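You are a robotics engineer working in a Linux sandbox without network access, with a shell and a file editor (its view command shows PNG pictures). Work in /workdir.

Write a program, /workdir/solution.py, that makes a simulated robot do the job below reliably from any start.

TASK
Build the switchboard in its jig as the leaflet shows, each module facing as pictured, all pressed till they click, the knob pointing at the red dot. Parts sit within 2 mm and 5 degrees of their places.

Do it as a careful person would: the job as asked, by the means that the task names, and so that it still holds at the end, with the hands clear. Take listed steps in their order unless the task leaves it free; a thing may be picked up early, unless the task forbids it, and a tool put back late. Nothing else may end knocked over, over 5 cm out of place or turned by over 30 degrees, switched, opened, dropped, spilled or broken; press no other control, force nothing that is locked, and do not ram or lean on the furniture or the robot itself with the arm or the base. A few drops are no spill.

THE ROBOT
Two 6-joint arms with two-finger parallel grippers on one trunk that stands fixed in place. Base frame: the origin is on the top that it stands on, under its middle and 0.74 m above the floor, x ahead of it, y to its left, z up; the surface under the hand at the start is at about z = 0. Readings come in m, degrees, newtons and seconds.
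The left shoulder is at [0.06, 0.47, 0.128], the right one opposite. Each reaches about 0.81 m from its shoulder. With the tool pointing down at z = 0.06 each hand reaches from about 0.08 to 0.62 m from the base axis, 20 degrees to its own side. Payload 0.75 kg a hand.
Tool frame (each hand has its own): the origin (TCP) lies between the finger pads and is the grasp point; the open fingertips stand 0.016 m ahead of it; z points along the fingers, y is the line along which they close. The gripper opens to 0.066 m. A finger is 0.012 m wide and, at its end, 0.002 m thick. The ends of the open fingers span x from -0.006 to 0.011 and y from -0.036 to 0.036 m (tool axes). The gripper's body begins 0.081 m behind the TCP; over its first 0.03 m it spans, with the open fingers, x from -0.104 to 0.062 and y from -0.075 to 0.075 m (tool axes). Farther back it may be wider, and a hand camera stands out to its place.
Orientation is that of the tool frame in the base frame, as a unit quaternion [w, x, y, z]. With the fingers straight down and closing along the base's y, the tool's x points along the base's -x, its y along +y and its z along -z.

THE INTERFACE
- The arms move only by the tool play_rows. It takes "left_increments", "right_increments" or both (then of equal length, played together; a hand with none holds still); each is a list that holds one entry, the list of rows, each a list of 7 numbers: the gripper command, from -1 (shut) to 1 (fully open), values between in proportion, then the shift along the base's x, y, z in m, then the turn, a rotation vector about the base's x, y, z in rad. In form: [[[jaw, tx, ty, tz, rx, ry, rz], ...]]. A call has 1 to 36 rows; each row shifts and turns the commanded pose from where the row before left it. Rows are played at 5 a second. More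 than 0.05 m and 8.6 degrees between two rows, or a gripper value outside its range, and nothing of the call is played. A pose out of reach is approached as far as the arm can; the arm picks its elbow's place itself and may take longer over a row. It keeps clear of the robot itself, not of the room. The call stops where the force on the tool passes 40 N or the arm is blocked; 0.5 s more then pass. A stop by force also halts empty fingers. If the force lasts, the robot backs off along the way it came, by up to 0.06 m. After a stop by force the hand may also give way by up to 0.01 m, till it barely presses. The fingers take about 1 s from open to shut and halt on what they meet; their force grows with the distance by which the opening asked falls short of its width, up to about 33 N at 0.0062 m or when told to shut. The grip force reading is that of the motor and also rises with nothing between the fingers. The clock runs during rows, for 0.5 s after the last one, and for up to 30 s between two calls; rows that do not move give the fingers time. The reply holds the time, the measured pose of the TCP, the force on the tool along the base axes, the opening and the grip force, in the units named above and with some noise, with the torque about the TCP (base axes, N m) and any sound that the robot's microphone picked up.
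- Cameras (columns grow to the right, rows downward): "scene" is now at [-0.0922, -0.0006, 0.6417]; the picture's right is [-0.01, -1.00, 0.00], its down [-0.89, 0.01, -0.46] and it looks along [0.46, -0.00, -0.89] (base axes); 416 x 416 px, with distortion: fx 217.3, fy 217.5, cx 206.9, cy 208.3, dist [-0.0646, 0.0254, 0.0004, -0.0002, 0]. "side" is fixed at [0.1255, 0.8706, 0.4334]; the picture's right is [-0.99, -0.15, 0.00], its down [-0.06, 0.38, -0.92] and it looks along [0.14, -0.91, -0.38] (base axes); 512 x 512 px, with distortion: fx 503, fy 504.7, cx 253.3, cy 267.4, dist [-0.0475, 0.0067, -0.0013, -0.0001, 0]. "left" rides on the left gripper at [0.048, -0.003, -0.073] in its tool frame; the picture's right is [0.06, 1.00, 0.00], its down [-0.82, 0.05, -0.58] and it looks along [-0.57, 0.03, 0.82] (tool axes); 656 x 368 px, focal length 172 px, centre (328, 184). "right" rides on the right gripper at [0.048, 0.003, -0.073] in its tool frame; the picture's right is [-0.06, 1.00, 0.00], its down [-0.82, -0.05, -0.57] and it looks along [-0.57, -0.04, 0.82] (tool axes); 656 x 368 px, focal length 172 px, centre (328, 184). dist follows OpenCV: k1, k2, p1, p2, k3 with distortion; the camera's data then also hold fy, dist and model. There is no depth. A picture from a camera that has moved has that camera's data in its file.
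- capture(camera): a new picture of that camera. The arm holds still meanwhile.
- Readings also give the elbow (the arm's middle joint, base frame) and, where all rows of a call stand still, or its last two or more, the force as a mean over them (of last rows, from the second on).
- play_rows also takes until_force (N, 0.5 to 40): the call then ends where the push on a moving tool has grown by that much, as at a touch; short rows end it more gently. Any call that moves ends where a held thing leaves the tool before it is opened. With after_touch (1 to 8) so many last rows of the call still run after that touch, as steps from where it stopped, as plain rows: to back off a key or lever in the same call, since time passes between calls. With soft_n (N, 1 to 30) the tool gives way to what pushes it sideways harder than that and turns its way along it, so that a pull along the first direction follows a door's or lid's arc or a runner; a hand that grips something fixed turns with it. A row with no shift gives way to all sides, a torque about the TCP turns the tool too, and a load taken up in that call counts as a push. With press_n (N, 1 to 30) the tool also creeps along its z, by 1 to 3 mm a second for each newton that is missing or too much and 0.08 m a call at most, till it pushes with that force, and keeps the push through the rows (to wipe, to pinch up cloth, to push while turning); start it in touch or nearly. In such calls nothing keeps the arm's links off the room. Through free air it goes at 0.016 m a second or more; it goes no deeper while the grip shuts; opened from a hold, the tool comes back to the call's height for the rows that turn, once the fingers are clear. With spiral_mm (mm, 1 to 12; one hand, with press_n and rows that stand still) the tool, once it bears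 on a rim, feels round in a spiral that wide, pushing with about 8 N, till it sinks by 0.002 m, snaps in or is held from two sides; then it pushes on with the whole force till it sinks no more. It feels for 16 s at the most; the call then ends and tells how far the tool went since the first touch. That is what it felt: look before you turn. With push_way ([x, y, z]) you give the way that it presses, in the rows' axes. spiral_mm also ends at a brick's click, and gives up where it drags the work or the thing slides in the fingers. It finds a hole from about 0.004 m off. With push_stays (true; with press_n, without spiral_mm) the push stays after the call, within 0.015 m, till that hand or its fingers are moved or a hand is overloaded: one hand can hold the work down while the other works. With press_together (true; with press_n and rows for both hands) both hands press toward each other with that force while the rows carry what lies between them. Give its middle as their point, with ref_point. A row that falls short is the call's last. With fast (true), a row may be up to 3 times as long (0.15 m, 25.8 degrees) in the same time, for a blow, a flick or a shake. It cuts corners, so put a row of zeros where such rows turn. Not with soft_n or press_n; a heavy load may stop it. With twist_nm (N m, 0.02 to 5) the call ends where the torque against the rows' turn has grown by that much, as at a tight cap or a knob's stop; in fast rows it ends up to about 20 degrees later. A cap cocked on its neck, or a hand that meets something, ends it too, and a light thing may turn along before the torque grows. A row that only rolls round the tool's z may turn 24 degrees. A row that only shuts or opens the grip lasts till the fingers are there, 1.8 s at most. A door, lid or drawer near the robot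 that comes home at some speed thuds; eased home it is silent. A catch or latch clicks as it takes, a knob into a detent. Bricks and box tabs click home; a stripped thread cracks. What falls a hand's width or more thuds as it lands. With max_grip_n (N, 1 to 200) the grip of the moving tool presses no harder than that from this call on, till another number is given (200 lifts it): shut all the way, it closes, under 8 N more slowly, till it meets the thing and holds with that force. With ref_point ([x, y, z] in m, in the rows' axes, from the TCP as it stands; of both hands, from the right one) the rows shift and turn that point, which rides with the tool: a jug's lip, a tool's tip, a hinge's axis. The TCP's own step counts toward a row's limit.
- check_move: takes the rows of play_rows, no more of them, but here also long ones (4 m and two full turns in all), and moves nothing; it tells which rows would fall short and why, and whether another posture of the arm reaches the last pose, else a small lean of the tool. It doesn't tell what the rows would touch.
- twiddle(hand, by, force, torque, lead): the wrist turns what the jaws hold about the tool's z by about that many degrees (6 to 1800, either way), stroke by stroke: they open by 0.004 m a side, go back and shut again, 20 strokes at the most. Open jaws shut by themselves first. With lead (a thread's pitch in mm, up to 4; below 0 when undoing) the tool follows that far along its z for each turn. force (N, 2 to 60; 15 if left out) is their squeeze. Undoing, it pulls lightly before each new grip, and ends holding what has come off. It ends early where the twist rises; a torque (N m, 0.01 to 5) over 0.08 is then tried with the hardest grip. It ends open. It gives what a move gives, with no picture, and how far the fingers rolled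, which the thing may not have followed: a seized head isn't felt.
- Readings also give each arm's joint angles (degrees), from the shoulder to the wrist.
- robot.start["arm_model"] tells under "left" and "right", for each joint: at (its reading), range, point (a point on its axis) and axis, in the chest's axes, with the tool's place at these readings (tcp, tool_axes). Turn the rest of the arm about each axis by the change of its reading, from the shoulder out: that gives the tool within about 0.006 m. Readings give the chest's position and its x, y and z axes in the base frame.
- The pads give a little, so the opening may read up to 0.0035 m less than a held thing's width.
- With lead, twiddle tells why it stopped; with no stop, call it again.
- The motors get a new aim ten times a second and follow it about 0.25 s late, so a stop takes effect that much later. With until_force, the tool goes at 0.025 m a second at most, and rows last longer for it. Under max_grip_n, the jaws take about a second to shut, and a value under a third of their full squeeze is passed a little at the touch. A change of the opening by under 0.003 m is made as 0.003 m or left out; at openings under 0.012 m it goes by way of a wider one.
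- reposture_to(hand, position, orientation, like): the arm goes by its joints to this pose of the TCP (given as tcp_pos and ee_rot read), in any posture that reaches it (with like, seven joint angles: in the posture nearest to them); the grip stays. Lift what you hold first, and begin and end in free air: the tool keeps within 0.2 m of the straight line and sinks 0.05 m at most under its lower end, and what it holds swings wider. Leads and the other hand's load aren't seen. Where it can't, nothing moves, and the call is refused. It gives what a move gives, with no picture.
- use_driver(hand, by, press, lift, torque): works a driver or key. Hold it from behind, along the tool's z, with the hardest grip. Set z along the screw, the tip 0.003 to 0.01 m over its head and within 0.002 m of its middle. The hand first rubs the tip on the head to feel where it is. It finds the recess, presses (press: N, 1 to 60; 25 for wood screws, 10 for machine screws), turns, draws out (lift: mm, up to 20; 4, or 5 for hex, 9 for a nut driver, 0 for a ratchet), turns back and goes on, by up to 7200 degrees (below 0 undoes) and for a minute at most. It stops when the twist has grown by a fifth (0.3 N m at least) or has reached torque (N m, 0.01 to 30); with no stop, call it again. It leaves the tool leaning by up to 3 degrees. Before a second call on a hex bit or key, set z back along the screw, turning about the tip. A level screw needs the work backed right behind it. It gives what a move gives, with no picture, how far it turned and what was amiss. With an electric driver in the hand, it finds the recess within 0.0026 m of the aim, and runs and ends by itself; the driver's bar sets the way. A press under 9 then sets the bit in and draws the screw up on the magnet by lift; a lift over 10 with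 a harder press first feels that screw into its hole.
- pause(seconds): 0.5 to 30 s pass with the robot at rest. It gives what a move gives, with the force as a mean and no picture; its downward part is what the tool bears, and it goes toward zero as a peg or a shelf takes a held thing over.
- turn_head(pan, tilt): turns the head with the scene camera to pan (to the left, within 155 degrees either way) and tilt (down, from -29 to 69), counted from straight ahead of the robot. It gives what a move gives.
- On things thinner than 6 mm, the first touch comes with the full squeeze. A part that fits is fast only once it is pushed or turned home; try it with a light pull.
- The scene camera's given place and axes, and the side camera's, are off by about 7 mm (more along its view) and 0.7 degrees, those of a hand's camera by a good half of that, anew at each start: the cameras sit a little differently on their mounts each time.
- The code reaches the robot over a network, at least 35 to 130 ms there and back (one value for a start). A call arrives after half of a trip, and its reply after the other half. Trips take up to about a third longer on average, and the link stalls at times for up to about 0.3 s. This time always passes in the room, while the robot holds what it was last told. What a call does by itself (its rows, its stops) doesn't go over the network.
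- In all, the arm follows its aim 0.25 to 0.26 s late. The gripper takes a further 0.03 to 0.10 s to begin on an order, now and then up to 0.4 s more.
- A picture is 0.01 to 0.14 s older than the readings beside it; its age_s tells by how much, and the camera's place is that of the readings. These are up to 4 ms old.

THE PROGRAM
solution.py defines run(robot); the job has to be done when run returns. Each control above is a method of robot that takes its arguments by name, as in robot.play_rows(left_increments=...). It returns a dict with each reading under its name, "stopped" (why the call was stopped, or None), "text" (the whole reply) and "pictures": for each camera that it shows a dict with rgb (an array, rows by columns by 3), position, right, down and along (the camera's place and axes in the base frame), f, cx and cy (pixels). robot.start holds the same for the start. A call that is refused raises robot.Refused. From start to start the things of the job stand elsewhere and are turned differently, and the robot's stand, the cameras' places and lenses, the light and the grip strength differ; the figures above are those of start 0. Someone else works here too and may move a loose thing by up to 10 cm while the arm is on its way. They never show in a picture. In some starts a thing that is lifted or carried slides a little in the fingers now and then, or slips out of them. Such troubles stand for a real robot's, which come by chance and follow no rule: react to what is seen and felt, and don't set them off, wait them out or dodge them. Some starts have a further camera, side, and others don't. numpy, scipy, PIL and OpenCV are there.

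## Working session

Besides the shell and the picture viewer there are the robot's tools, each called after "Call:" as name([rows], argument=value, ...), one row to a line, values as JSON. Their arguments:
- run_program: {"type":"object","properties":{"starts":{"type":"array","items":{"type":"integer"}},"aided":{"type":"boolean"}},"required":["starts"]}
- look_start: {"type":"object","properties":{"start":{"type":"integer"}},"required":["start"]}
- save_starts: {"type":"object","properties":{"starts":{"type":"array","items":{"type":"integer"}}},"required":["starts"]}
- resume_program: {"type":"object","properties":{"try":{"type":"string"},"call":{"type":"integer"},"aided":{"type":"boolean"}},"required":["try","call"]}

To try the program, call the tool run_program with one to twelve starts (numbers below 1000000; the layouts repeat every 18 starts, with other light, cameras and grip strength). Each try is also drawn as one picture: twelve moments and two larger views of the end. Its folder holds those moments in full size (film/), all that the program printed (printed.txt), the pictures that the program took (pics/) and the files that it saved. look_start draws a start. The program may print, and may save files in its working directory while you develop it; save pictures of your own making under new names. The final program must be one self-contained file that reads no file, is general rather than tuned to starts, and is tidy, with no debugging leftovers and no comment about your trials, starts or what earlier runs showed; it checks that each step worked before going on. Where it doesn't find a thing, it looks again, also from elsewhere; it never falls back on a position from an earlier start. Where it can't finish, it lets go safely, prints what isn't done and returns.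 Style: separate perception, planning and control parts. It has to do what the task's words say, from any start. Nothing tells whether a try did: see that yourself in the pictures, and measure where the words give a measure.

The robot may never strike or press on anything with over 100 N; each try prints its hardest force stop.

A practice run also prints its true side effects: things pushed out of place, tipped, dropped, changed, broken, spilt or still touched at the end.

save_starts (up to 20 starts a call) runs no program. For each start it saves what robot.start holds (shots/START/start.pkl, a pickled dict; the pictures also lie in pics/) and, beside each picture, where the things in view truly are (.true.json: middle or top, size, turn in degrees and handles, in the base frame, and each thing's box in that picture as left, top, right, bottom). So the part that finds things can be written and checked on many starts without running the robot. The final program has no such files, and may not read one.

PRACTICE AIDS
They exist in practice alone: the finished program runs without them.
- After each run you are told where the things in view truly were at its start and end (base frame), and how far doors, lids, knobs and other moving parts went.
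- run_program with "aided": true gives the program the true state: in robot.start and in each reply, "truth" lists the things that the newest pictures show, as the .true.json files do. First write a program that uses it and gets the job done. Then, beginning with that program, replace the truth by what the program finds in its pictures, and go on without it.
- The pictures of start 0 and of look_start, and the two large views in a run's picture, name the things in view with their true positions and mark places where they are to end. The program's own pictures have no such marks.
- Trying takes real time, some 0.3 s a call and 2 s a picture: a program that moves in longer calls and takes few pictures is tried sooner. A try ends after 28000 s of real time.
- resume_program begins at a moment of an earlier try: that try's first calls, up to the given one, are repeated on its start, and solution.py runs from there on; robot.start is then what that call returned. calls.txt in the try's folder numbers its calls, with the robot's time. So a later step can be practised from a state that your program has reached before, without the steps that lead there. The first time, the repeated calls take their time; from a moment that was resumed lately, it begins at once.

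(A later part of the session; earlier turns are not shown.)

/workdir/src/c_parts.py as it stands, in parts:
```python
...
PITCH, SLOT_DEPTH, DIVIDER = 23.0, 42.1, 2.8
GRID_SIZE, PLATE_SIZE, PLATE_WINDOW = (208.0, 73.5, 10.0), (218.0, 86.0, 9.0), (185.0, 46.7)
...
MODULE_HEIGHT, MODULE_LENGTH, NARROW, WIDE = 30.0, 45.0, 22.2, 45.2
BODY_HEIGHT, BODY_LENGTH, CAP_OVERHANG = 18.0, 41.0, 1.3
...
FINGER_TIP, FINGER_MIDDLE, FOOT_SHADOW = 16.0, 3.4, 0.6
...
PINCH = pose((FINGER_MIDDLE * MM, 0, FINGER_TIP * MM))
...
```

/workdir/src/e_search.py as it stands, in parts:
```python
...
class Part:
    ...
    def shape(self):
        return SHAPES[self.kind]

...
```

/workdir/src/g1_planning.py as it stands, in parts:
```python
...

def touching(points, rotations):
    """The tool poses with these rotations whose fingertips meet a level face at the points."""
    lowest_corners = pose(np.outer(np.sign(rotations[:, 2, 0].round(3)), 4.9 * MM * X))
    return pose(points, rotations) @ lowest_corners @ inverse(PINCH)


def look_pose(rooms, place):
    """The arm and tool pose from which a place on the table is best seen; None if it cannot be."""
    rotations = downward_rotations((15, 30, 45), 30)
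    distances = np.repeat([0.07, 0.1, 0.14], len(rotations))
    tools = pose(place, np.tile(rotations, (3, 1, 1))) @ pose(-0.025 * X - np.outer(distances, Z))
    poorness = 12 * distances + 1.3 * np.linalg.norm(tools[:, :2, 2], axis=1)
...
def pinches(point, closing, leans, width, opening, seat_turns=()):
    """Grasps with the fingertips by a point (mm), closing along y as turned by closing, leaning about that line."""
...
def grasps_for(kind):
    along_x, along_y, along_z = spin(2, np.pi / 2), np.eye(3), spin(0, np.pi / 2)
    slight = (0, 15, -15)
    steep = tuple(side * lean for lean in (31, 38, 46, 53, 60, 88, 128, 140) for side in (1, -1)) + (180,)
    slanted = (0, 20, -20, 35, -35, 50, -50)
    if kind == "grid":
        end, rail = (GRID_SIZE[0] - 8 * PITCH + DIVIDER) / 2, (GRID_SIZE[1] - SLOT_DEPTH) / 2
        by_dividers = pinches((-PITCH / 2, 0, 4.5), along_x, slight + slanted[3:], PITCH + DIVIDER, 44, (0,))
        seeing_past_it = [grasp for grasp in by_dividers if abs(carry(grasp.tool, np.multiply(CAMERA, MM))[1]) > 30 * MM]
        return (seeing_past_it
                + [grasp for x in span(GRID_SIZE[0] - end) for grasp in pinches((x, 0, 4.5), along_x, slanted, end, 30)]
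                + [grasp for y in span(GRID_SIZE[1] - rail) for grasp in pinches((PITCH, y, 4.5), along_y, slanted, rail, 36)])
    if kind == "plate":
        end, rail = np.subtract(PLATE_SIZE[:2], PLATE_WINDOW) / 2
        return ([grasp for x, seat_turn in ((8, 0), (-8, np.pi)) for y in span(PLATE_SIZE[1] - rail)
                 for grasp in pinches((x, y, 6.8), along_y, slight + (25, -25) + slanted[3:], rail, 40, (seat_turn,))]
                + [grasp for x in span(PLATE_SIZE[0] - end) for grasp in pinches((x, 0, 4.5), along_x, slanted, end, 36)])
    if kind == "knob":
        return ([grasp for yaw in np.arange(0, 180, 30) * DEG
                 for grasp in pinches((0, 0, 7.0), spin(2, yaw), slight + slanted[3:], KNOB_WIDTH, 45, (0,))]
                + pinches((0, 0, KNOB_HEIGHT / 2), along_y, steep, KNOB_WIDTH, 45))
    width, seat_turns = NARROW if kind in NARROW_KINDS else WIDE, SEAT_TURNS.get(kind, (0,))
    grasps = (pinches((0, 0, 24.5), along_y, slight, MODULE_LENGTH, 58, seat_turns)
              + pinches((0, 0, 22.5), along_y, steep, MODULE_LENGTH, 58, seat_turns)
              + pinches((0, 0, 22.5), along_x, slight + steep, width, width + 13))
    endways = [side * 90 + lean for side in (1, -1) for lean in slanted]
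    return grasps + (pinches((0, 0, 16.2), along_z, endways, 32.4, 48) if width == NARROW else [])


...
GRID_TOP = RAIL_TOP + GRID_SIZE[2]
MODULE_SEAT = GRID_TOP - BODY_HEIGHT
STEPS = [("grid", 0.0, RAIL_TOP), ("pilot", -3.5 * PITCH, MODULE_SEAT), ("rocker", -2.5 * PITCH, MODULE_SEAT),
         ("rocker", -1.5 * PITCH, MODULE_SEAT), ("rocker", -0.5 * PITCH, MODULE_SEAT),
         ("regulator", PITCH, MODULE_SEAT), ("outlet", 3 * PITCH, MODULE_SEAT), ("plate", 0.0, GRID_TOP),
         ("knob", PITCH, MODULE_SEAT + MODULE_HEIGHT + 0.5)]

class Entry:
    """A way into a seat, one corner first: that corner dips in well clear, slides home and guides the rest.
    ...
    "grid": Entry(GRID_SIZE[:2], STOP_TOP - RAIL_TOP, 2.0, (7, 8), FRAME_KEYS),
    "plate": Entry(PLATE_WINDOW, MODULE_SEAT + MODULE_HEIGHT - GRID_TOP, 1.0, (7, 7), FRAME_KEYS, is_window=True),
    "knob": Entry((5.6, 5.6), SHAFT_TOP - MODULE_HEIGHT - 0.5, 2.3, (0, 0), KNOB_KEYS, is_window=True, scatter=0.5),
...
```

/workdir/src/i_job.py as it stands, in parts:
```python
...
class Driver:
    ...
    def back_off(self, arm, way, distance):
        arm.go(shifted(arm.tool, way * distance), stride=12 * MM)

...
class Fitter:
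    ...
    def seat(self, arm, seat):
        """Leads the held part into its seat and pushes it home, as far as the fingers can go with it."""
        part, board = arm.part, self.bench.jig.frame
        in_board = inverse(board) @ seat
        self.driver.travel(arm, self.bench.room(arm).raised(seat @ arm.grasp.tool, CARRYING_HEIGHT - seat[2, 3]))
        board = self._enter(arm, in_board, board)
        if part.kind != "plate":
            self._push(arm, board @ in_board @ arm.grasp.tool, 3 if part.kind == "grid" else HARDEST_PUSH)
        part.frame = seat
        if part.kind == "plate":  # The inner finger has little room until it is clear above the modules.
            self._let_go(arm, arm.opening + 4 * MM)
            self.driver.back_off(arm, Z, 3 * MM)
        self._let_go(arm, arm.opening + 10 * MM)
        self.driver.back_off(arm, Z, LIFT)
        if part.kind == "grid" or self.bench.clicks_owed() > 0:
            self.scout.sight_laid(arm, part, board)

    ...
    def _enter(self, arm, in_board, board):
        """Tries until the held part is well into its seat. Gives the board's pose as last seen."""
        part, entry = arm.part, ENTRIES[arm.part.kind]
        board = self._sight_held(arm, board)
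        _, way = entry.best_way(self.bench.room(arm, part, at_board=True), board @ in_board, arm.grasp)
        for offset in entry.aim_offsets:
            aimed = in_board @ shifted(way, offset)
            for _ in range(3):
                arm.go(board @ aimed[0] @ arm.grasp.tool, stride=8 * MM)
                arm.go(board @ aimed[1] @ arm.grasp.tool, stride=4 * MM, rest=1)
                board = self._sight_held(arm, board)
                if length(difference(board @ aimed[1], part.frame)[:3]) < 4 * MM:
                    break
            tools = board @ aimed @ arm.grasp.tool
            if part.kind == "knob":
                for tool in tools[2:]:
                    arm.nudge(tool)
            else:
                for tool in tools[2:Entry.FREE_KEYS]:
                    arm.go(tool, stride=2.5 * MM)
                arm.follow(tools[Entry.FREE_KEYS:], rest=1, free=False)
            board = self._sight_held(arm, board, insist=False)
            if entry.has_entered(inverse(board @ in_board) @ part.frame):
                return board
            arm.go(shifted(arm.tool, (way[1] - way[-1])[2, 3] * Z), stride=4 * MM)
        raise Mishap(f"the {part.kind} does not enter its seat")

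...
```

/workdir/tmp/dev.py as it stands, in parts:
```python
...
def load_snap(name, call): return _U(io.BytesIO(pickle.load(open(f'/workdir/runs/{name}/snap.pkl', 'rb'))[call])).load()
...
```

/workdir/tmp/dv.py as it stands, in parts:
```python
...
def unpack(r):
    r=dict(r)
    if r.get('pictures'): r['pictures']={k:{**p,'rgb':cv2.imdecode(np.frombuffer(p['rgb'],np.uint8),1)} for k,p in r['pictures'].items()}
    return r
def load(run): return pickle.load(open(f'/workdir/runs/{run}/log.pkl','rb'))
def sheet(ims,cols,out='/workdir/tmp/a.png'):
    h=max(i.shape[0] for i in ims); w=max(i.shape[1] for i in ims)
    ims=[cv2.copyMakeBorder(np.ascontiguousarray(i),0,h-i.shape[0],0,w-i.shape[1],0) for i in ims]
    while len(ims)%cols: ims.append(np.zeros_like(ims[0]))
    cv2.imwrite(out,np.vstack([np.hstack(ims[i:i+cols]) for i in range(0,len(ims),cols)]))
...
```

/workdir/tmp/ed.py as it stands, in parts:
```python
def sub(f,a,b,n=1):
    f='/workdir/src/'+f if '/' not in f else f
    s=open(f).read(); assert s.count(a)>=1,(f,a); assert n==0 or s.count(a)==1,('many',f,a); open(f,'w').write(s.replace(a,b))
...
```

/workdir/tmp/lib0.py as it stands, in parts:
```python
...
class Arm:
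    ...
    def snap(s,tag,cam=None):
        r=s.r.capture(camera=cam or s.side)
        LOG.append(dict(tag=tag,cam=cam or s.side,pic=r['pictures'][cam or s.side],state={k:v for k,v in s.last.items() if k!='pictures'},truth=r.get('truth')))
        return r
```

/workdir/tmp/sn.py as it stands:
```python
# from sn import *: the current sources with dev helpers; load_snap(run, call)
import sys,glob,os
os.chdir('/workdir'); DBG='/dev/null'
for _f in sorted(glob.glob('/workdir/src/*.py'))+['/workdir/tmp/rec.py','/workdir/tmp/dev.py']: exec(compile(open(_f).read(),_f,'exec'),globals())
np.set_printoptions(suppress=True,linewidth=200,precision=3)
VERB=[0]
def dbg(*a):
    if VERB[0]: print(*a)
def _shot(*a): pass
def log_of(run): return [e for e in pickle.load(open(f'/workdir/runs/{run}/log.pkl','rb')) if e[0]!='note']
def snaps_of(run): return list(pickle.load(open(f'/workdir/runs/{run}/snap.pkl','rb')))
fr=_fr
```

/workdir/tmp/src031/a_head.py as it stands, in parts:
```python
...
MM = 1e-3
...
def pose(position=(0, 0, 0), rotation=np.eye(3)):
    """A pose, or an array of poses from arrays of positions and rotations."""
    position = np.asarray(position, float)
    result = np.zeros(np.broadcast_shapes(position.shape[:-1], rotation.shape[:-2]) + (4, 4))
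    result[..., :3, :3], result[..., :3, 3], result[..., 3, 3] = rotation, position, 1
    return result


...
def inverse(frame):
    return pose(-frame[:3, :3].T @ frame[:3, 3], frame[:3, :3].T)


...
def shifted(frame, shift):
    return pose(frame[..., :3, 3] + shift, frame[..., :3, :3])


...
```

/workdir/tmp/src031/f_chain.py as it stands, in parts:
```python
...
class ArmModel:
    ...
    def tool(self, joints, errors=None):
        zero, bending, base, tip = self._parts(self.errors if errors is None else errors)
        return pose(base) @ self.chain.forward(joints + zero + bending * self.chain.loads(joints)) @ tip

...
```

View /workdir/runs/037_start134/film.png

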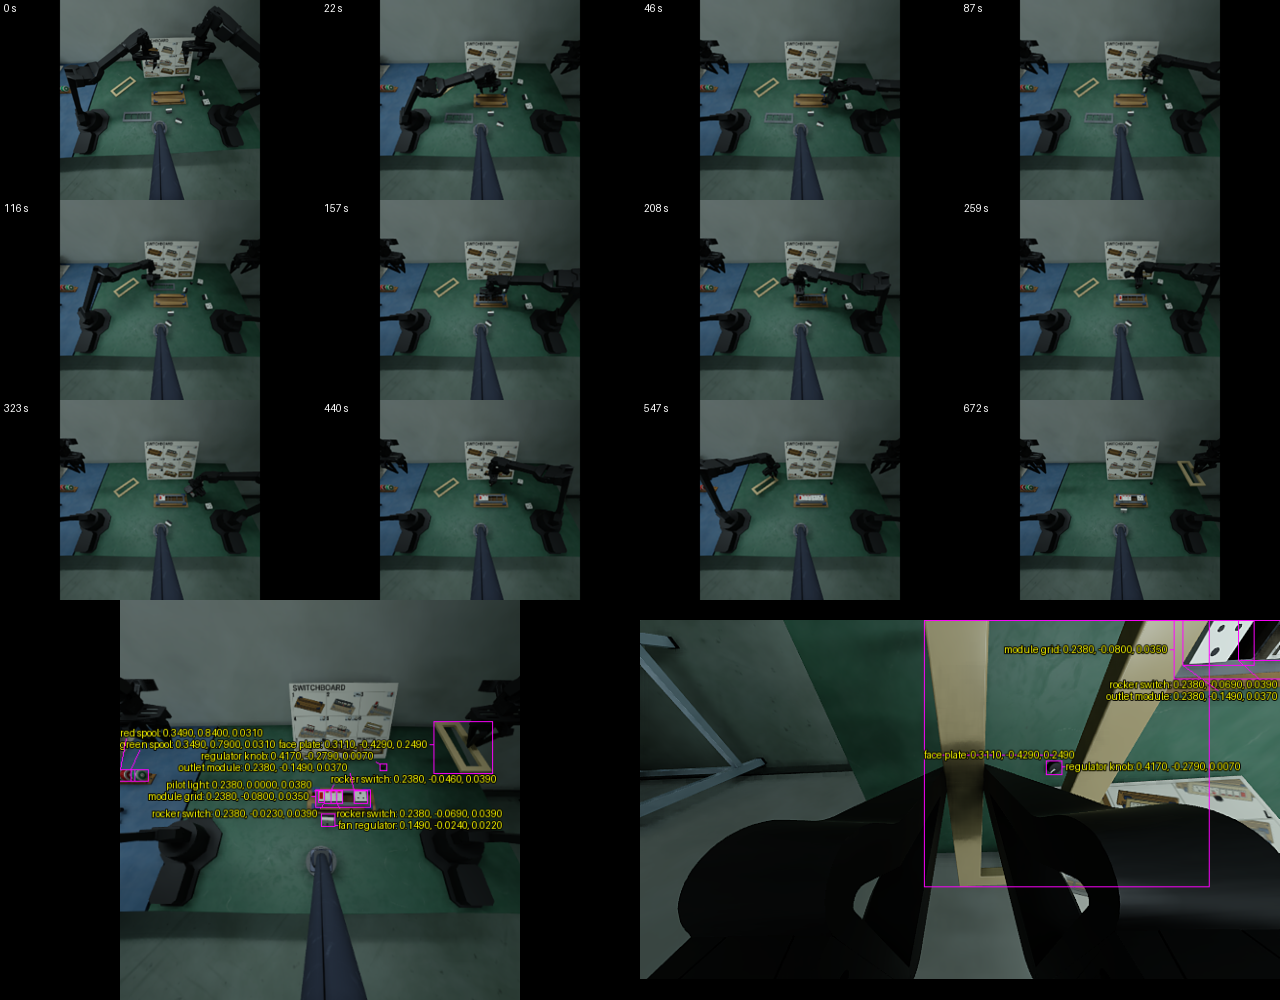

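```bash
cd /workdir/tmp && cat > s1.py <<'E'
from sn import *
run=sys.argv[1]; L=log_of(run)
for n in range(int(sys.argv[2]),int(sys.argv[3])+1):
    e=L[n]
    if e[0]=='play_rows':
        r=e[2]; side=list(e[1])[0].split('_')[0]
        print(n, side, len(e[1][side+'_increments'][0]), r['clock'], np.array(r[side+'_tcp_pos']), r[side+'_grip_width'], r[side+'_force'], r.get('heard'), r['stopped'])
E
python3 s1.py 037_start134 346 400; cat > sh.py <<'E'
# sh.py run calls cols: raw pictures
import sys; sys.path.insert(0,'/workdir/tmp')
from dv import *
run=sys.argv[1]; want=[int(x) for x in sys.argv[2].split(',')]; cols=int(sys.argv[3])
L=[e for e in load(run) if e[0]!='note']; ims=[]
for n in want:
    pic=list(unpack(L[n][2])['pictures'].values())[0]; im=np.ascontiguousarray(pic['rgb'])
    im=cv2.resize(im,None,fx=1500/cols/im.shape[1],fy=1500/cols/im.shape[1]); cv2.putText(im,str(n),(4,16),0,.55,(0,255,255),1); ims.append(im)
sheet(ims,cols)
E
python3 sh.py 037_start134 365,369,374,377,381,385 2
```

```text
346 right 7 584.8 [ 0.407 -0.059  0.022] 0.0398 [-0.1, 0.8, 1.6] None None
347 right 1 586.0 [ 0.406 -0.061  0.018] 0.0189 [-4.7, -6.2, -0.9] None None
348 right 5 587.6 [ 0.406 -0.063  0.055] 0.0187 [0.1, 0.6, -3.5] None None
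350 right 9 590.4 [ 0.339 -0.067  0.126] 0.0 [-0.4, -0.2, -1.3] None stopped in row 5 (right hand): the held thing left the tool; the commanded pose is now the measured one
351 right 5 592.0 [ 0.307 -0.036  0.098] 0.0659 [0.6, 0.4, 2.4] None None
353 right 6 595.3 [ 0.41  -0.067  0.08 ] 0.04 [-5.5, -6.4, -0.3] None None
355 right 5 597.1 [ 0.411 -0.068  0.043] 0.04 [-1.3, -0.5, 1.0] None None
357 right 7 599.4 [ 0.413 -0.068  0.021] 0.04 [1.0, 0.4, 2.3] None None
358 right 1 600.6 [ 0.412 -0.069  0.019] 0.0187 [-5.0, -5.7, 1.4] None None
359 right 5 602.2 [ 0.412 -0.069  0.054] 0.0187 [0.6, 0.6, -3.3] None None
361 right 9 605.2 [ 0.275 -0.087  0.106] 0.0187 [4.0, 6.3, -0.3] None None
363 right 2 606.7 [ 0.268 -0.088  0.105] 0.0187 [3.5, 5.3, -0.1] None None
364 right 4 608.1 [ 0.267 -0.089  0.098] 0.0187 [-0.1, 0.5, 1.3] None None
366 right 4 609.9 [ 0.267 -0.089  0.087] 0.0187 [-1.7, -1.9, 0.1] None None
367 right 2 610.9 [ 0.269 -0.087  0.085] 0.0187 [0.7, 0.4, 2.2] None None
368 right 24 616.3 [ 0.275 -0.086  0.067] 0.0187 [2.1, 2.5, 7.1] None None
370 right 1 617.9 [ 0.276 -0.086  0.067] 0.0226 [2.8, 3.9, 5.6] None None
371 right 1 618.7 [ 0.276 -0.086  0.067] 0.0227 [0.7, 3.8, -5.6] None None
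372 right 1 619.7 [ 0.279 -0.087  0.07 ] 0.0322 [3.4, 0.7, -4.5] pop None
373 right 4 621.1 [ 0.28  -0.087  0.111] 0.0326 [0.1, 0.5, -3.7] None None
375 right 6 623.4 [0.241 0.002 0.111] 0.0187 [-3.0, -7.4, -2.9] None None
376 right 5 625.0 [0.239 0.003 0.098] 0.0187 [0.0, -0.3, 7.3] None None
378 right 3 626.5 [0.239 0.003 0.114] 0.0187 [0.1, 0.7, -4.2] None None
379 right 4 628.0 [0.241 0.001 0.111] 0.0187 [2.6, 9.1, -0.3] None None
380 right 5 629.6 [0.24  0.002 0.098] 0.0187 [-0.2, -0.4, 4.8] None None
382 right 3 631.1 [0.24  0.001 0.117] 0.0187 [-0.1, 1.3, -3.8] None None
383 right 4 632.5 [0.241 0.002 0.113] 0.0187 [0.7, 1.9, 1.1] None None
384 right 5 634.1 [0.24  0.002 0.097] 0.0187 [1.3, 4.0, 13.0] None None
386 right 3 635.6 [0.239 0.001 0.113] 0.0187 [0.0, 1.3, -4.0] None None
387 right 4 637.1 [0.239 0.002 0.113] 0.0187 [0.3, -0.1, -2.2] None None
388 right 5 638.7 [0.241 0.002 0.096] 0.0189 [-0.8, 0.3, 1.9] None None
390 right 4 640.4 [0.241 0.002 0.081] 0.0189 [0.0, 1.6, 0.6] None None
391 right 5 642.0 [0.24  0.002 0.075] 0.0189 [-0.1, 0.0, 7.6] None None
392 right 2 643.0 [0.24  0.002 0.074] 0.0189 [-2.9, -5.8, 10.1] None None
393 right 2 644.0 [0.24  0.002 0.074] 0.0187 [-1.0, -4.6, 12.6] None None
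394 right 2 645.0 [0.24  0.002 0.074] 0.0187 [-0.4, 0.1, 21.9] None None
395 right 2 646.0 [0.24  0.002 0.074] 0.0187 [0.2, 1.4, 23.6] None None
396 right 2 647.1 [0.24  0.002 0.074] 0.0187 [-1.4, -2.8, 20.8] None None
397 right 2 648.1 [0.24  0.002 0.074] 0.0187 [1.0, 2.9, 27.6] None None
398 right 2 649.2 [0.24  0.003 0.073] 0.0187 [0.4, 0.1, 28.0] None None
399 right 2 650.2 [0.24  0.003 0.073] 0.0187 [-0.8, -1.3, 28.8] None None
400 right 2 651.2 [0.24  0.002 0.072] 0.0187 [-0.5, -1.9, 32.9] None None
```

View /workdir/tmp/a.png

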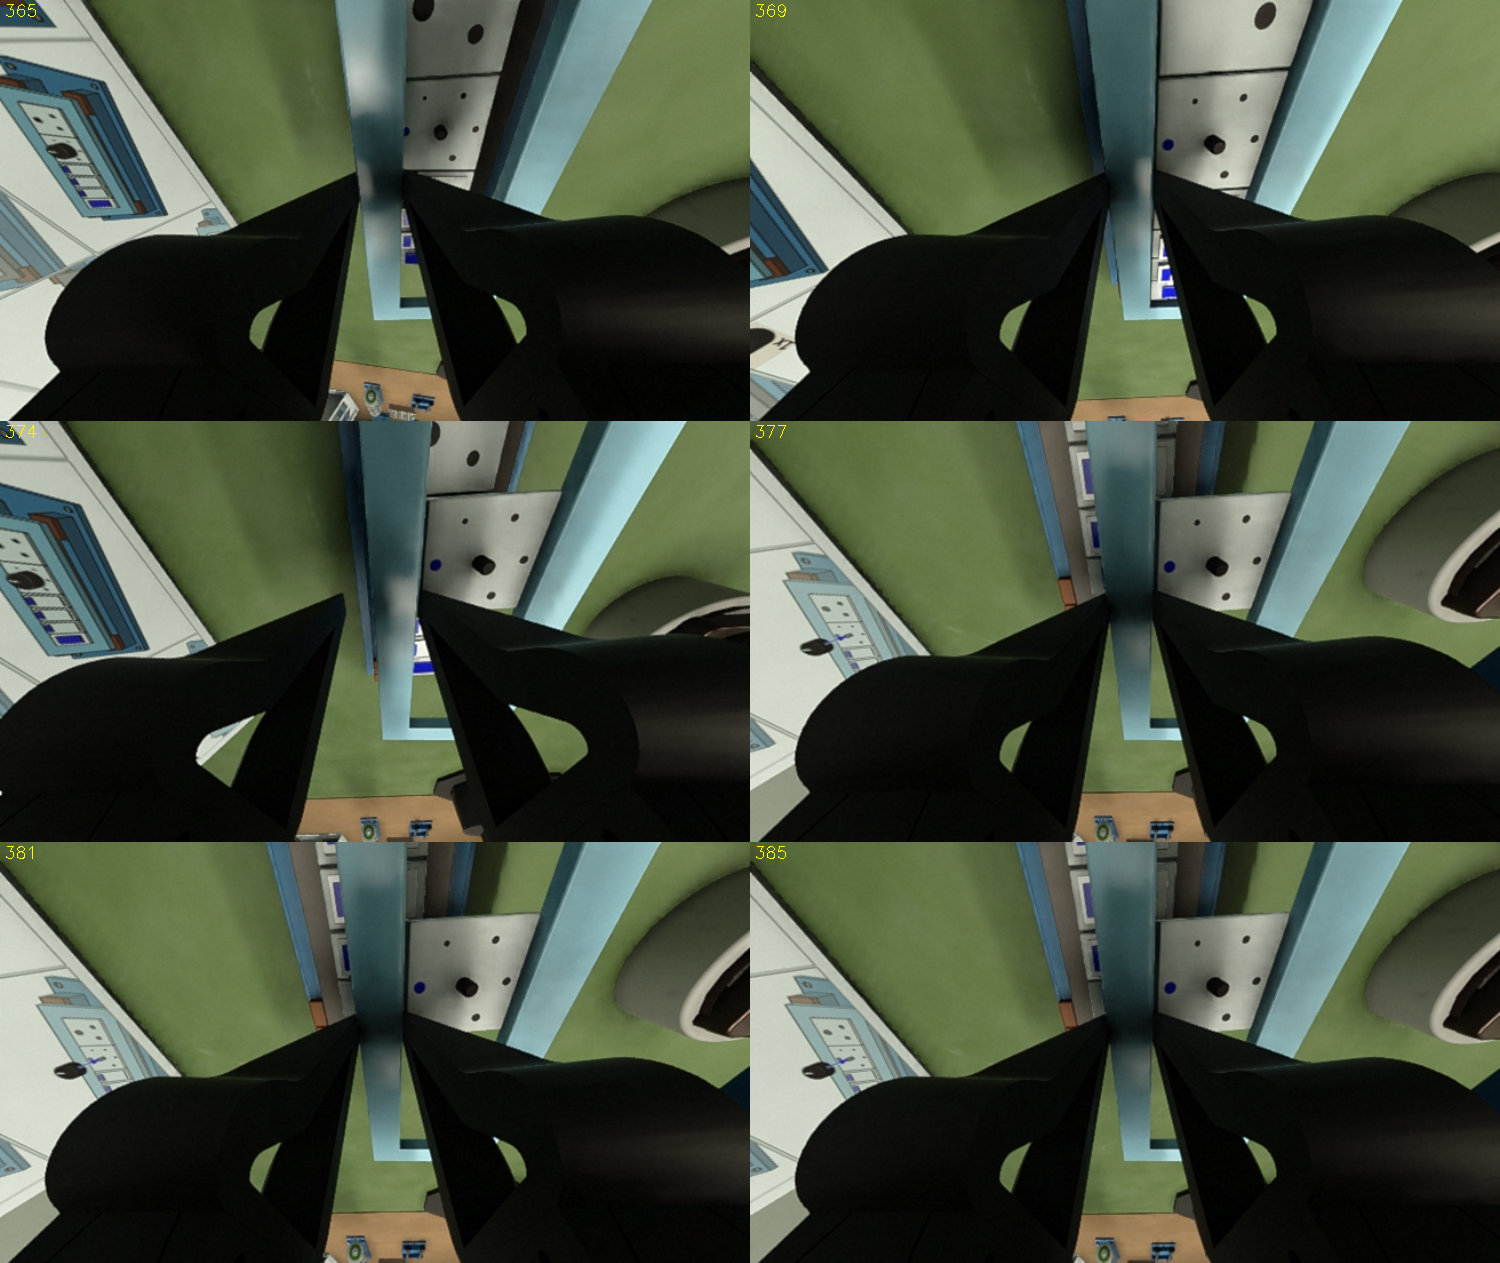

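```bash
cd /workdir/tmp && cat ../src/c_parts.py | head -120; grep -n "PINCH\|FINGER_TIP" ../src/*.py | head -20
```

```text
# ======================================================================================
# The parts, in mm, each standing on z = 0 and facing +y as in the leaflet
# ======================================================================================

PITCH, SLOT_DEPTH, DIVIDER = 23.0, 42.1, 2.8
GRID_SIZE, PLATE_SIZE, PLATE_WINDOW = (208.0, 73.5, 10.0), (218.0, 86.0, 9.0), (185.0, 46.7)
JIG_SIZE, RAIL_TOP, STOP_TOP = (269.0, 115.2, 10.5), 30.0, 36.8
MODULE_HEIGHT, MODULE_LENGTH, NARROW, WIDE = 30.0, 45.0, 22.2, 45.2
BODY_HEIGHT, BODY_LENGTH, CAP_OVERHANG = 18.0, 41.0, 1.3
KNOB_WIDTH, KNOB_HEIGHT, SHAFT_TOP = 25.0, 13.5, 38.0
LEAFLET_SIZE, LEAFLET_LEAN = (420.0, 300.0), pose(rotation=turn(X * -28 * DEG))
FINGER_TIP, FINGER_MIDDLE, FOOT_SHADOW = 16.0, 3.4, 0.6
FULL_OPENING, SMALL = 66 * MM, 50 * MM
PINCH = pose((FINGER_MIDDLE * MM, 0, FINGER_TIP * MM))


def frame_prisms(size, window, paint):
    zs = (FOOT_SHADOW, size[2])
    return ([box(span(size[0]), (s * window[1] / 2, s * size[1] / 2), zs, paint) for s in (1, -1)]
            + [box((s * window[0] / 2, s * size[0] / 2), span(window[1]), zs, paint) for s in (1, -1)])


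def grid_prisms():
    dividers = [box(np.add(span(DIVIDER), k * PITCH), span(SLOT_DEPTH), (FOOT_SHADOW, GRID_SIZE[2]), "grey")
                for k in (-3, -2, -1, 0, 2)]
    return frame_prisms(GRID_SIZE, (8 * PITCH - DIVIDER, SLOT_DEPTH), "grey") + dividers


def jig_prisms():
    prisms = [box(span(JIG_SIZE[0]), span(JIG_SIZE[1]), (2.5, JIG_SIZE[2]), "wood", 1.2)]
    for s in (1, -1):
        prisms.append(box(span(230), (s * 23.5, s * 48.0), (JIG_SIZE[2], RAIL_TOP + 0.7), "wood", 1.2))
        for t in (1, -1):
            prisms.append(box((t * 104.6, t * 115.7), (s * 24, s * 47.7), (RAIL_TOP + 0.7, STOP_TOP), "blue", 2))
            prisms.append(box((t * 85.1, t * 104.6), (s * 37.3, s * 47.7), (RAIL_TOP + 0.7, STOP_TOP), "blue", 2))
    return prisms


def module_prisms(width):
    return [box(span(width), span(MODULE_LENGTH), (BODY_HEIGHT, MODULE_HEIGHT), "white", 0.6),
            box(span(width - 2 * CAP_OVERHANG), span(BODY_LENGTH), (0, BODY_HEIGHT), "dark", 0.7)]


def printed_dot(centre, diameter, paint):
    return disc(centre, diameter, (MODULE_HEIGHT, MODULE_HEIGHT + 0.1), paint)


def make_shapes():
    paddle = pose((0, 0, 32.4 * MM), turn(X * 5.4 * DEG))
    scale = [printed_dot((17.5 * np.sin(k * np.pi / 3), 17.5 * np.cos(k * np.pi / 3)), 1.4 + 0.45 * k, "dark")
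             for k in range(1, 5)]
    return {
        "jig": Shape(jig_prisms(), 3.0),
        "grid": Shape(grid_prisms(), 3.0),
        "plate": Shape(frame_prisms(PLATE_SIZE, PLATE_WINDOW, "cream"), 3.0),
        "pilot": Shape(module_prisms(NARROW) + [box(span(13.4), span(29.6), (30, 32.2), "red", 0.5)], 1.5),
        "rocker": Shape(module_prisms(NARROW) + [
            box(span(17.1), span(38.2), (-4, 0), "white", 0.3, paddle),
            box(span(11.9), (11.2, 17.1), (0, 0.1), "red", 0, paddle)], 1.5),
        "regulator": Shape(module_prisms(WIDE) + scale + [
            disc((0, 0), 5.6, (MODULE_HEIGHT, SHAFT_TOP), "dark", 12),
            printed_dot((0, 17.5), 4.5, "red")], 1.5),
        "outlet": Shape(module_prisms(WIDE) + [
            printed_dot((0, 12), 8, "dark"),
            printed_dot((9.6, -9.2), 5.6, "dark"), printed_dot((-9.6, -9.2), 5.6, "dark")], 1.5),
        "knob": Shape([disc((0, 0), KNOB_WIDTH, (0, KNOB_HEIGHT), "dark", 32, 0.8),
                       box(span(2.6), (1.0, 11.6), (KNOB_HEIGHT, KNOB_HEIGHT + 0.4), "white")], 1.0),
    }


def finger_prisms(opening):
    """The wedges of both fingers in the tool frame."""
    half = opening / 2 / MM
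    return [Prism(rectangle((-16.6, 16.0), (s * (half + 4.2), s * (half + 21.2))),
                  rectangle((-1.5, 8.3), (s * half, s * (half + 1.7))), (-25, FINGER_TIP), "finger")
            for s in (1, -1)]


def knuckle_prisms(opening):
    """The thick roots of the fingers, which fill much of a hand camera's picture."""
    half = opening / 2 / MM
    return [Prism(rectangle((-30, 25), (s * (half + 6), s * (half + 70))),
                  rectangle((-16.6, 19), (s * (half + 3), s * (half + 70))), (-66, -22), "finger")
            for s in (1, -1)]


SHAPES = make_shapes()
NARROW_KINDS, WIDE_KINDS = ("rocker", "pilot"), ("outlet", "regulator")
MODULE_KINDS = NARROW_KINDS + WIDE_KINDS
RESTS = {"upright": np.eye(3), "left side": turn(Y * 85 * DEG), "right side": turn(Y * -85 * DEG),
         "near end": turn(X * 85 * DEG), "far end": turn(X * -85 * DEG), "face down": turn(Y * np.pi)}


def resting(kind, rest, places, yaws):
    """The poses of a part that rests with its middle over the given places (x, y, z of its support)."""
    shape, rotation = SHAPES[kind], RESTS[rest]
    lift = np.r_[-(rotation @ shape.centre)[:2], -(shape.corners @ rotation[2]).min()]
    return pose(places, turn(np.multiply.outer(yaws, Z))) @ pose(lift, rotation)


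def rest_of(frame):
    """The name of the resting pose that is nearest to a pose."""
    return max(RESTS, key=lambda rest: RESTS[rest][2] @ frame[2, :3])


def lookalikes(kind):
    """The kinds, each with a turn about z, that share their outline with a kind."""
    if kind in WIDE_KINDS:
        return [(other, quarter * np.pi / 2) for other in WIDE_KINDS for quarter in range(4)]
    if kind in NARROW_KINDS:
        return [("pilot", 0), ("rocker", 0), ("rocker", np.pi)]
    return [(kind, 0), (kind, np.pi)] if kind == "grid" else [(kind, 0)]
../src/c_parts.py:12:FINGER_TIP, FINGER_MIDDLE, FOOT_SHADOW = 16.0, 3.4, 0.6
../src/c_parts.py:14:PINCH = pose((FINGER_MIDDLE * MM, 0, FINGER_TIP * MM))
../src/c_parts.py:75:                  rectangle((-1.5, 8.3), (s * half, s * (half + 1.7))), (-25, FINGER_TIP), "finger")
../src/e_track.py:37:    pinch = tool @ PINCH
../src/f_chain.py:59:        return difference(self.forward(joints + 1e-5 * np.eye(6)) @ PINCH, self.forward(joints) @ PINCH) / 1e-5
../src/g1_planning.py:170:    return pose(points, rotations) @ lowest_corners @ inverse(PINCH)
../src/g1_planning.py:223:        pinch = self.tool @ PINCH
../src/g1_planning.py:224:        slip = difference(inverse(pinch) @ tool @ PINCH, np.eye(4)) * (1, 0, 1, 0, 1, 0)
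../src/g1_planning.py:225:        return Grasp(pinch @ moved(np.eye(4), slip) @ inverse(PINCH), self.width, self.opening, self.seat_turns, self.rough)
../src/g1_planning.py:234:            tool = pose(np.multiply(point, MM) + 1.5 * MM * rotation[:, 2], rotation) @ inverse(PINCH)
../src/g1_planning.py:272:        pinch = part.frame @ grasp.tool @ PINCH
../src/g1_planning.py:278:                tool = inverse(part.frame) @ askew @ inverse(PINCH)
../src/g1_planning.py:285:    slips = [difference(tool @ PINCH, grasp.tool @ PINCH) / np.repeat([5 * MM, 16 * DEG], 3) for grasp in grasps]
../src/g1_planning.py:464:        ways = [way for (_, side), way in self.ways.items() if side * (grasp.tool @ PINCH)[1, 3] < 20 * MM]
../src/h_arm.py:57:                box((-104, 66), span(160), (-240, FINGER_TIP), "finger", frame=self.tool)]
../src/h_arm.py:136:        wanted = difference(target @ PINCH, self.tool @ PINCH)[matched]
../src/i_job.py:383:                home = home @ PINCH @ pose(rotation=spin(0, roll)) @ inverse(PINCH)
```

```bash
cd /workdir/tmp && cat > s2.py <<'E'
from sn import *
import re
for d in sorted(glob.glob('/workdir/runs/03[0167]_start*')):
    run=os.path.basename(d); T=open(d+'/dbg.txt').read().splitlines()
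    try: S=pickle.load(open(d+'/snap.pkl','rb'))
    except Exception as e: S={}
    L=None
    for i,l in enumerate(T):
        if 'SEAT' in l and 'plate' in l:
            n=int(l.split()[0][1:]); side=l.split()[3]
            try:
                job=load_snap(run,n); arm=[a for a in job.bench.arms if a.side==side][0]; g=(arm.grasp.tool@PINCH)
                gs=f'tip {g[:3,3]*1000} lean {np.degrees(np.arccos(-g[2,2])):.0f}'
            except Exception as e: gs=str(e)[:20]
            out=[]
            for j in range(i+1,min(i+40,len(T))):
                if 'MISHAP' in T[j] or 'SECURED' in T[j] or 'PRESS' in T[j]: break
                if 'to z 46.0' in T[j] or 'to z 4' in T[j]: out.append(T[j].split('err')[1])
                if 'let go' in T[j]:
                    m=int(T[j].split()[0][1:]); L=L or log_of(run)
                    out.append('| ' + ' '.join(f"{L[k][2][side+'_force'][2]:.0f}@{L[k][2][side+'_tcp_pos'][2]*1000:.1f}{L[k][2].get('heard') or ''}" for k in range(m-1,min(m+5,len(L))) if L[k][0]=='play_rows'))
                if 'laid in' in T[j]: out.append('laid '+T[j].split('board')[1].split()[3 if T[j].split('board')[1].split()[0]=='[' else 2])
            print(run[:3],run[9:],side[0],gs,*out)
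E
python3 s2.py
```

```text
030 100 l tip [  9.177 -33.306   3.35 ] lean 15  [ 0.4 -0.1  4.  -0.1 -0.1] [ 0.4 -1.2  5.8] | 6@72.1 1@72.7 -3@111.7 -0@109.5 laid 39.9
030 101 l tip [  7.526 -33.309   4.489] lean 0  [-0.2 -1.1  1.4  0.1 -0.3] [ 0.3 -2.3  0.5] | 0@69.2 1@69.5 -2@109.6 -2@103.5 laid 39.
030 102 l tip [  9.247 -33.251   4.915] lean 15  [ 0.7 -0.7  1.4  0.3  0. ] [ 1.1 -5.   0.4] | 0@67.5 2@67.6 -2@103.3 -4@263.0 laid 40.1
030 103 r tip [ -7.555 -33.228   4.092] lean 0  [ 0.5  0.1  2.6  0.2 -0.1] [ 2.6  1.6 -0.6] | -1@66.5 -0@67.0 -3@107.4 1@104.6 laid 40.5
030 104 r tip [  8.999 -33.235   6.256] lean 15  [-1.  -0.4  0.4 -0.4 -0.1] [2.1 0.3 4. ] | 4@69.3 4@69.4 -3@109.0 0@107.3 laid 39.6
030 105 r tip [ 9.263 33.249  4.883] lean 0  [-1.5  0.9  1.7  0.1  0.2] [4.2 4.5 1.1] | 1@68.4 -0@68.8 -4@106.6 0@106.8 laid 40.6
030 106 l tip [ -6.664 -33.255   3.619] lean 0  [-0.4  0.   2.2  0.4  0.1] [ 2.1 -3.7  2.3] | 2@64.4 1@64.5 -4@102.9 -1@102.3 laid 40.5
030 107 l tip [  8.486 -33.205   4.597] lean 0  [ 0.1 -0.8  0.8  0.2 -0.3] [-1.4  0.9 -1.3] | -1@67.2 1@67.4 -3@103.9 0@122.1 laid 46.5
030 108 l tip [-9.972 33.105  4.868] lean 15  [ 0.  -0.3  1.9  0.2 -0.2] [-2.2  2.4 -2.4] | -2@65.3 -1@65.4 -3@104.7 -3@263.8 laid 40.8
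030 109 l tip [-7.25  33.149  3.512] lean 0  [ 1.8  1.6  5.9  0.5 -0.8] [ 2.8 -7.7  0.6]  [ 0.4  1.2  7.   0.2 -0.7] [ 1.  -4.9  5.8]  [ 0.8  0.2  3.1 -0.1 -0.8] [ 1.1 -6.3  3. ] | 3@67.7 2@67.9 -3@105.8 -3@105.3 laid 40.
030 110 l tip [ -6.652 -33.199   5.727] lean 0  [-0.7 -1.3  0.8  0.2 -0.2] [ 1.1  0.  -1.2] | -1@69.4 -1@69.6 -2@108.8 0@107.1 laid 39.8
030 111 r tip [ 8.222 33.155  4.716] lean 0  [-0.  -0.6  4.6  0.4  0.3] [3.6 3.9 1.2]  [-0.5 -0.1  3.1  0.   0.2] [3.6 3.9 1.8] | 2@68.0 1@68.0 -4@105.1 1@107.8 laid 40.6
031 112 l tip [  8.826 -33.183   5.407] lean 15  [ 0.1 -0.8  0.1  0.   0.1] [ 1.6 -2.3  3.8] | 4@63.3 5@63.8 -3@64.3
031 113 l tip [  8.756 -33.24    4.315] lean 0  [ 0.5  0.1  2.   0.1 -0.5] [ 0.6 -5.1  3.5] | 4@68.3 -1@68.6 -2@70.4
031 114 l tip [-7.511 33.112  3.464] lean 0  [-0.2 -0.5  2.2 -0.1 -0.2] [ 0.5 -1.6 -0.8] | -1@69.0 1@69.3 -3@69.7
031 116 l tip [  8.695 -33.239   3.016] lean 15  [ 0.2 -1.   4.1 -0.2 -0.4] [ 0.9 -2.7  1.4] | 1@67.2 1@67.0 -1@67.8
031 117 l tip [  8.146 -33.299   5.394] lean 15  [ 3.3  0.4  4.9  0.3 -0.6] [ 1.6 -5.6  2.3] | 2@74.0 -2@74.0 -4@77.1
031 118 l tip [  7.833 -33.146   4.539] lean 15  [-0.4 -0.3  1.   0.  -0.2] [-0.4  0.6 -2.4] | -2@72.1 -0@72.7 -1@73.9
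031 119 l tip [  6.098 -33.264   3.882] lean 0  [-1.1  0.2  2.8  0.2 -0.5] [ 1.2 -6.6  1.5] | 2@69.1 2@68.9 -3@70.9
031 120 l tip [  9.581 -33.262   2.54 ] lean 15  [ 0.3 -1.2  4.1 -0.2 -0.3] [ 1.7 -3.2  2.2] | 2@67.7 4@68.5 -2@68.8
031 121 r tip [ -8.62  -33.28    5.469] lean 0  [ 0.4 -0.5  1.3  0.2 -0.1] [-1.5 -1.7 -3.4] | -3@67.7 -1@68.0 -3@69.8
031 122 r tip [ -5.477 -33.276   5.849] lean 15  [-0.1  0.6  0.9  0.3  0.4] [1.3 0.5 1.7] | 2@69.9 2@69.9 -3@74.2
031 123 r tip [ 8.572 33.232  4.282] lean 1  [-0.  -1.   3.  -0.   0.4] [ 2.7  2.3 -0.6] | -1@68.9 -0@68.9 -2@69.1
036 133 l tip [-12.613  33.107   5.342] lean 26  [-0.2 -0.9  2.4 -0.3 -0.3] [ 0.7 -1.4 -1.4] | -1@69.9 -0@70.1 -2@73.7 -2@74.8 -2@112.6 laid 40.3
037 124 l tip [ -6.796 -33.165   4.397] lean 0  [-0.3  0.5  1.4 -0.  -0.2] [ 2.4 -3.   1. ] | 1@63.2 0@63.3 -3@63.6 -2@64.5 -3@105.1 laid 40.4
037 125 l tip [  6.703 -33.197   5.243] lean 0  [-0.1 -0.3  1.2 -0.1  0.2] [ 0.4 -2.7  1.6] | 2@67.5 0@67.5 -2@71.1 0@71.3 -4@107.8 laid 39.8
037 126 l tip [-10.201  33.2     3.666] lean 15  [ 0.4 -0.7  3.4  0.1 -0.6] [-1.6  1.6  1.2] | 1@65.0 2@65.9 -2@67.4 -1@67.7 -2@107.1 laid 40.3
037 127 l tip [-9.025 33.143  4.486] lean 0  [-0.1 -0.7  1.4  0.  -0.1] [ 0.5 -3.1 -0.1] | -0@67.4 1@67.3 -2@67.5 -3@68.4 -3@109.3 laid 39.4
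037 128 l tip [ -8.278 -33.23    4.39 ] lean 0  [ 0.4 -0.2  0.3  0.   0.1] [ 2.8 -1.7  6.1] | 6@68.8 0@69.1 -2@70.3 -3@72.1 -3@113.0 laid 40.2
037 129 r tip [ 8.761 33.197  4.975] lean 1  [-0.7  0.3  2.  -0.   0.1] [ 0.5 -0.8 -1.9] | -2@68.3 -2@68.6 -3@74.9 -1@74.7 -4@109.7 laid 41.
037 130 l tip [-8.614 33.178  5.169] lean 15  [-0.5  0.3  1.7  0.5 -0.1] [ 1.6 -1.1  1.9] | 2@63.8 -2@64.3 -4@65.5 -3@67.4 -2@108.5 laid 40.2
037 131 l tip [  9.25  -33.143   4.638] lean 1  [-0.1  0.7  0.9  0.  -0. ] [ 2.  -5.7  3.4] | 3@68.6 -1@68.9 -4@70.6 -4@72.2 -2@112.8 laid 39.7
037 132 l tip [-7.079 33.122  3.459] lean 0  [ 0.5  1.   0.2 -0.  -0.4] [ 1.6 -1.  -1.6] | -2@70.8 -2@71.2 -4@72.0 -2@73.5 -4@115.5 laid 40.1
037 134 r tip [10.242 33.108  2.517] lean 1
037 134 r tip [ -7.602 -33.045   1.996] lean 1  [0.1 0.6 3.  0.1 0. ] [2.1 2.5 7.1] | 7@66.8 6@66.8 -6@66.9 -4@69.6pop -4@110.7
037 135 l tip [  8.027 -33.222   5.191] lean 15  [ 0.9  0.1  1.2  0.2 -0.1] [ 1.4 -1.4  5.4] | 5@70.8 2@71.5 -3@73.4 -2@73.8 -4@112.3 laid 40.
037 136 l tip [  9.46  -33.162   5.15 ] lean 15  [ 2.7  3.1  5.7  0.1 -0.8] [ 2.  -3.7  1.8]  [ 0.5 -1.   4.1  0.2 -0.6] [-0.4 -0.8  2.7] | 3@71.6 5@72.2 -1@75.0 -2@75.4 -3@113.7 laid 39.8
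```

```bash
cd /workdir/tmp && cat ed.py && cat > e1.py <<'E'
from ed import *
sub('g1_planning.py','''def touching(points, rotations):
    """The tool poses with these rotations whose fingertips meet a level face at the points."""
    lowest_corners = pose(np.outer(np.sign(rotations[:, 2, 0].round(3)), 4.9 * MM * X))
    return pose(points, rotations) @ lowest_corners @ inverse(PINCH)
''','''def touching(points, rotations):
    """The tool poses with these rotations whose fingertips meet a level face at the points."""
    lowest_corners = pose(np.outer(np.sign(rotations[:, 2, 0].round(3)), FINGER_WIDTH / 2 * MM * X))
    return pose(points, rotations) @ lowest_corners @ inverse(PINCH)


def kept_above(tools, height):
    """Tool poses, raised where need be so that no corner of the fingertips is under a height."""
    lowest = (tools @ PINCH)[:, 2, 3] - FINGER_WIDTH / 2 * MM * np.abs(tools[:, 2, 0])
    return shifted(tools, np.outer(np.maximum(height - lowest, 0), Z))
''')
sub('c_parts.py','FINGER_TIP, FINGER_MIDDLE, FOOT_SHADOW = 16.0, 3.4, 0.6','FINGER_TIP, FINGER_MIDDLE, FINGER_WIDTH, FOOT_SHADOW = 16.0, 3.4, 9.8, 0.6')
sub('g1_planning.py','pinches((x, y, 6.8), along_y','pinches((x, y, 7.4), along_y')
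sub('g1_planning.py','MODULE_SEAT = GRID_TOP - BODY_HEIGHT\n','MODULE_SEAT = GRID_TOP - BODY_HEIGHT\nMODULE_TOP = MODULE_SEAT + MODULE_HEIGHT\n')
sub('g1_planning.py','("knob", PITCH, MODULE_SEAT + MODULE_HEIGHT + 0.5)','("knob", PITCH, MODULE_TOP + 0.5)')
sub('g1_planning.py','Entry(PLATE_WINDOW, MODULE_SEAT + MODULE_HEIGHT - GRID_TOP,','Entry(PLATE_WINDOW, MODULE_TOP - GRID_TOP,')
sub('i_job.py','''            tools = board @ aimed @ arm.grasp.tool
            if part.kind == "knob":''','''            tools = aimed @ arm.grasp.tool
            if part.kind == "plate":  # Any lower, the inner fingertip could wedge itself in beside a module.
                tools = kept_above(tools, (MODULE_TOP - 0.5) * MM)
            tools = board @ tools
            if part.kind == "knob":''')
sub('i_job.py','self.driver.back_off(arm, Z, 3 * MM)','self.driver.back_off(arm, Z, 7 * MM)')
E
python3 e1.py && cd .. && python3 -c "
import pickle;print(list(pickle.load(open('runs/037_start134/snap.pkl','rb'))))" && ./b.sh 037_start134 360
```

```text
def sub(f,a,b,n=1):
    f='/workdir/src/'+f if '/' not in f else f
    s=open(f).read(); assert s.count(a)>=1,(f,a); assert n==0 or s.count(a)==1,('many',f,a); open(f,'w').write(s.replace(a,b))
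def between(f,a,b,new):
    f='/workdir/src/'+f if '/' not in f else f
    s=open(f).read(); i=s.index(a); j=s.index(b,i+len(a)) if b else len(s); open(f,'w').write(s[:i]+new+s[j:])
[45, 54, 64, 73, 86, 94, 103, 111, 125, 133, 143, 151, 166, 174, 184, 192, 207, 222, 232, 241, 250, 259, 275, 283, 299, 307, 320, 329, 340, 349, 350, 360, 374, 378, 382, 386, 405, 409]
```

Call:
resume_program(try="037_start134", call=360)

```text
start 134: the program ran to its end; ended at 671 s after 53 calls; force stops 0; side effects: none; picture: runs/038_start134/film.png
truly, at the start (base frame, m): module grid middle [0.094, 0.157, 0.005], turned 89.0 degrees; pilot light middle [0.127, -0.075, 0.011], turned -176.0 degrees; rocker switch middle [0.049, -0.137, 0.011], turned -25.0 degrees; rocker switch middle [0.269, -0.365, 0.011], turned 90.0 degrees; rocker switch middle [0.336, -0.21, 0.011], turned -113.0 degrees; fan regulator middle [0.422, -0.355, 0.019], turned 161.0 degrees; outlet module middle [0.183, -0.37, 0.015], turned 7.0 degrees; regulator knob middle [0.417, -0.279, 0.007], turned -131.0 degrees; face plate middle [0.371, 0.298, 0.005], turned 135.0 degrees; switchboard leaflet middle [0.558, -0.087, 0.133], turned -88.0 degrees
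truly, at the end (base frame, m): module grid middle [0.238, -0.08, 0.035], turned -90.0 degrees; pilot light middle [0.238, 0.001, 0.038], turned 90.0 degrees; rocker switch middle [0.238, -0.068, 0.039], turned -90.0 degrees; rocker switch middle [0.238, -0.045, 0.039], turned -90.0 degrees; rocker switch middle [0.238, -0.022, 0.039], turned -90.0 degrees; fan regulator middle [0.238, -0.103, 0.041], turned -90.0 degrees; outlet module middle [0.238, -0.149, 0.037], turned -90.0 degrees; regulator knob middle [0.238, -0.103, 0.059], turned -90.0 degrees; face plate middle [0.238, -0.08, 0.045], turned -90.0 degrees; green spool middle [0.349, 0.79, 0.031], turned -180.0 degrees; red spool middle [0.349, 0.84, 0.031], turned -180.0 degrees
```

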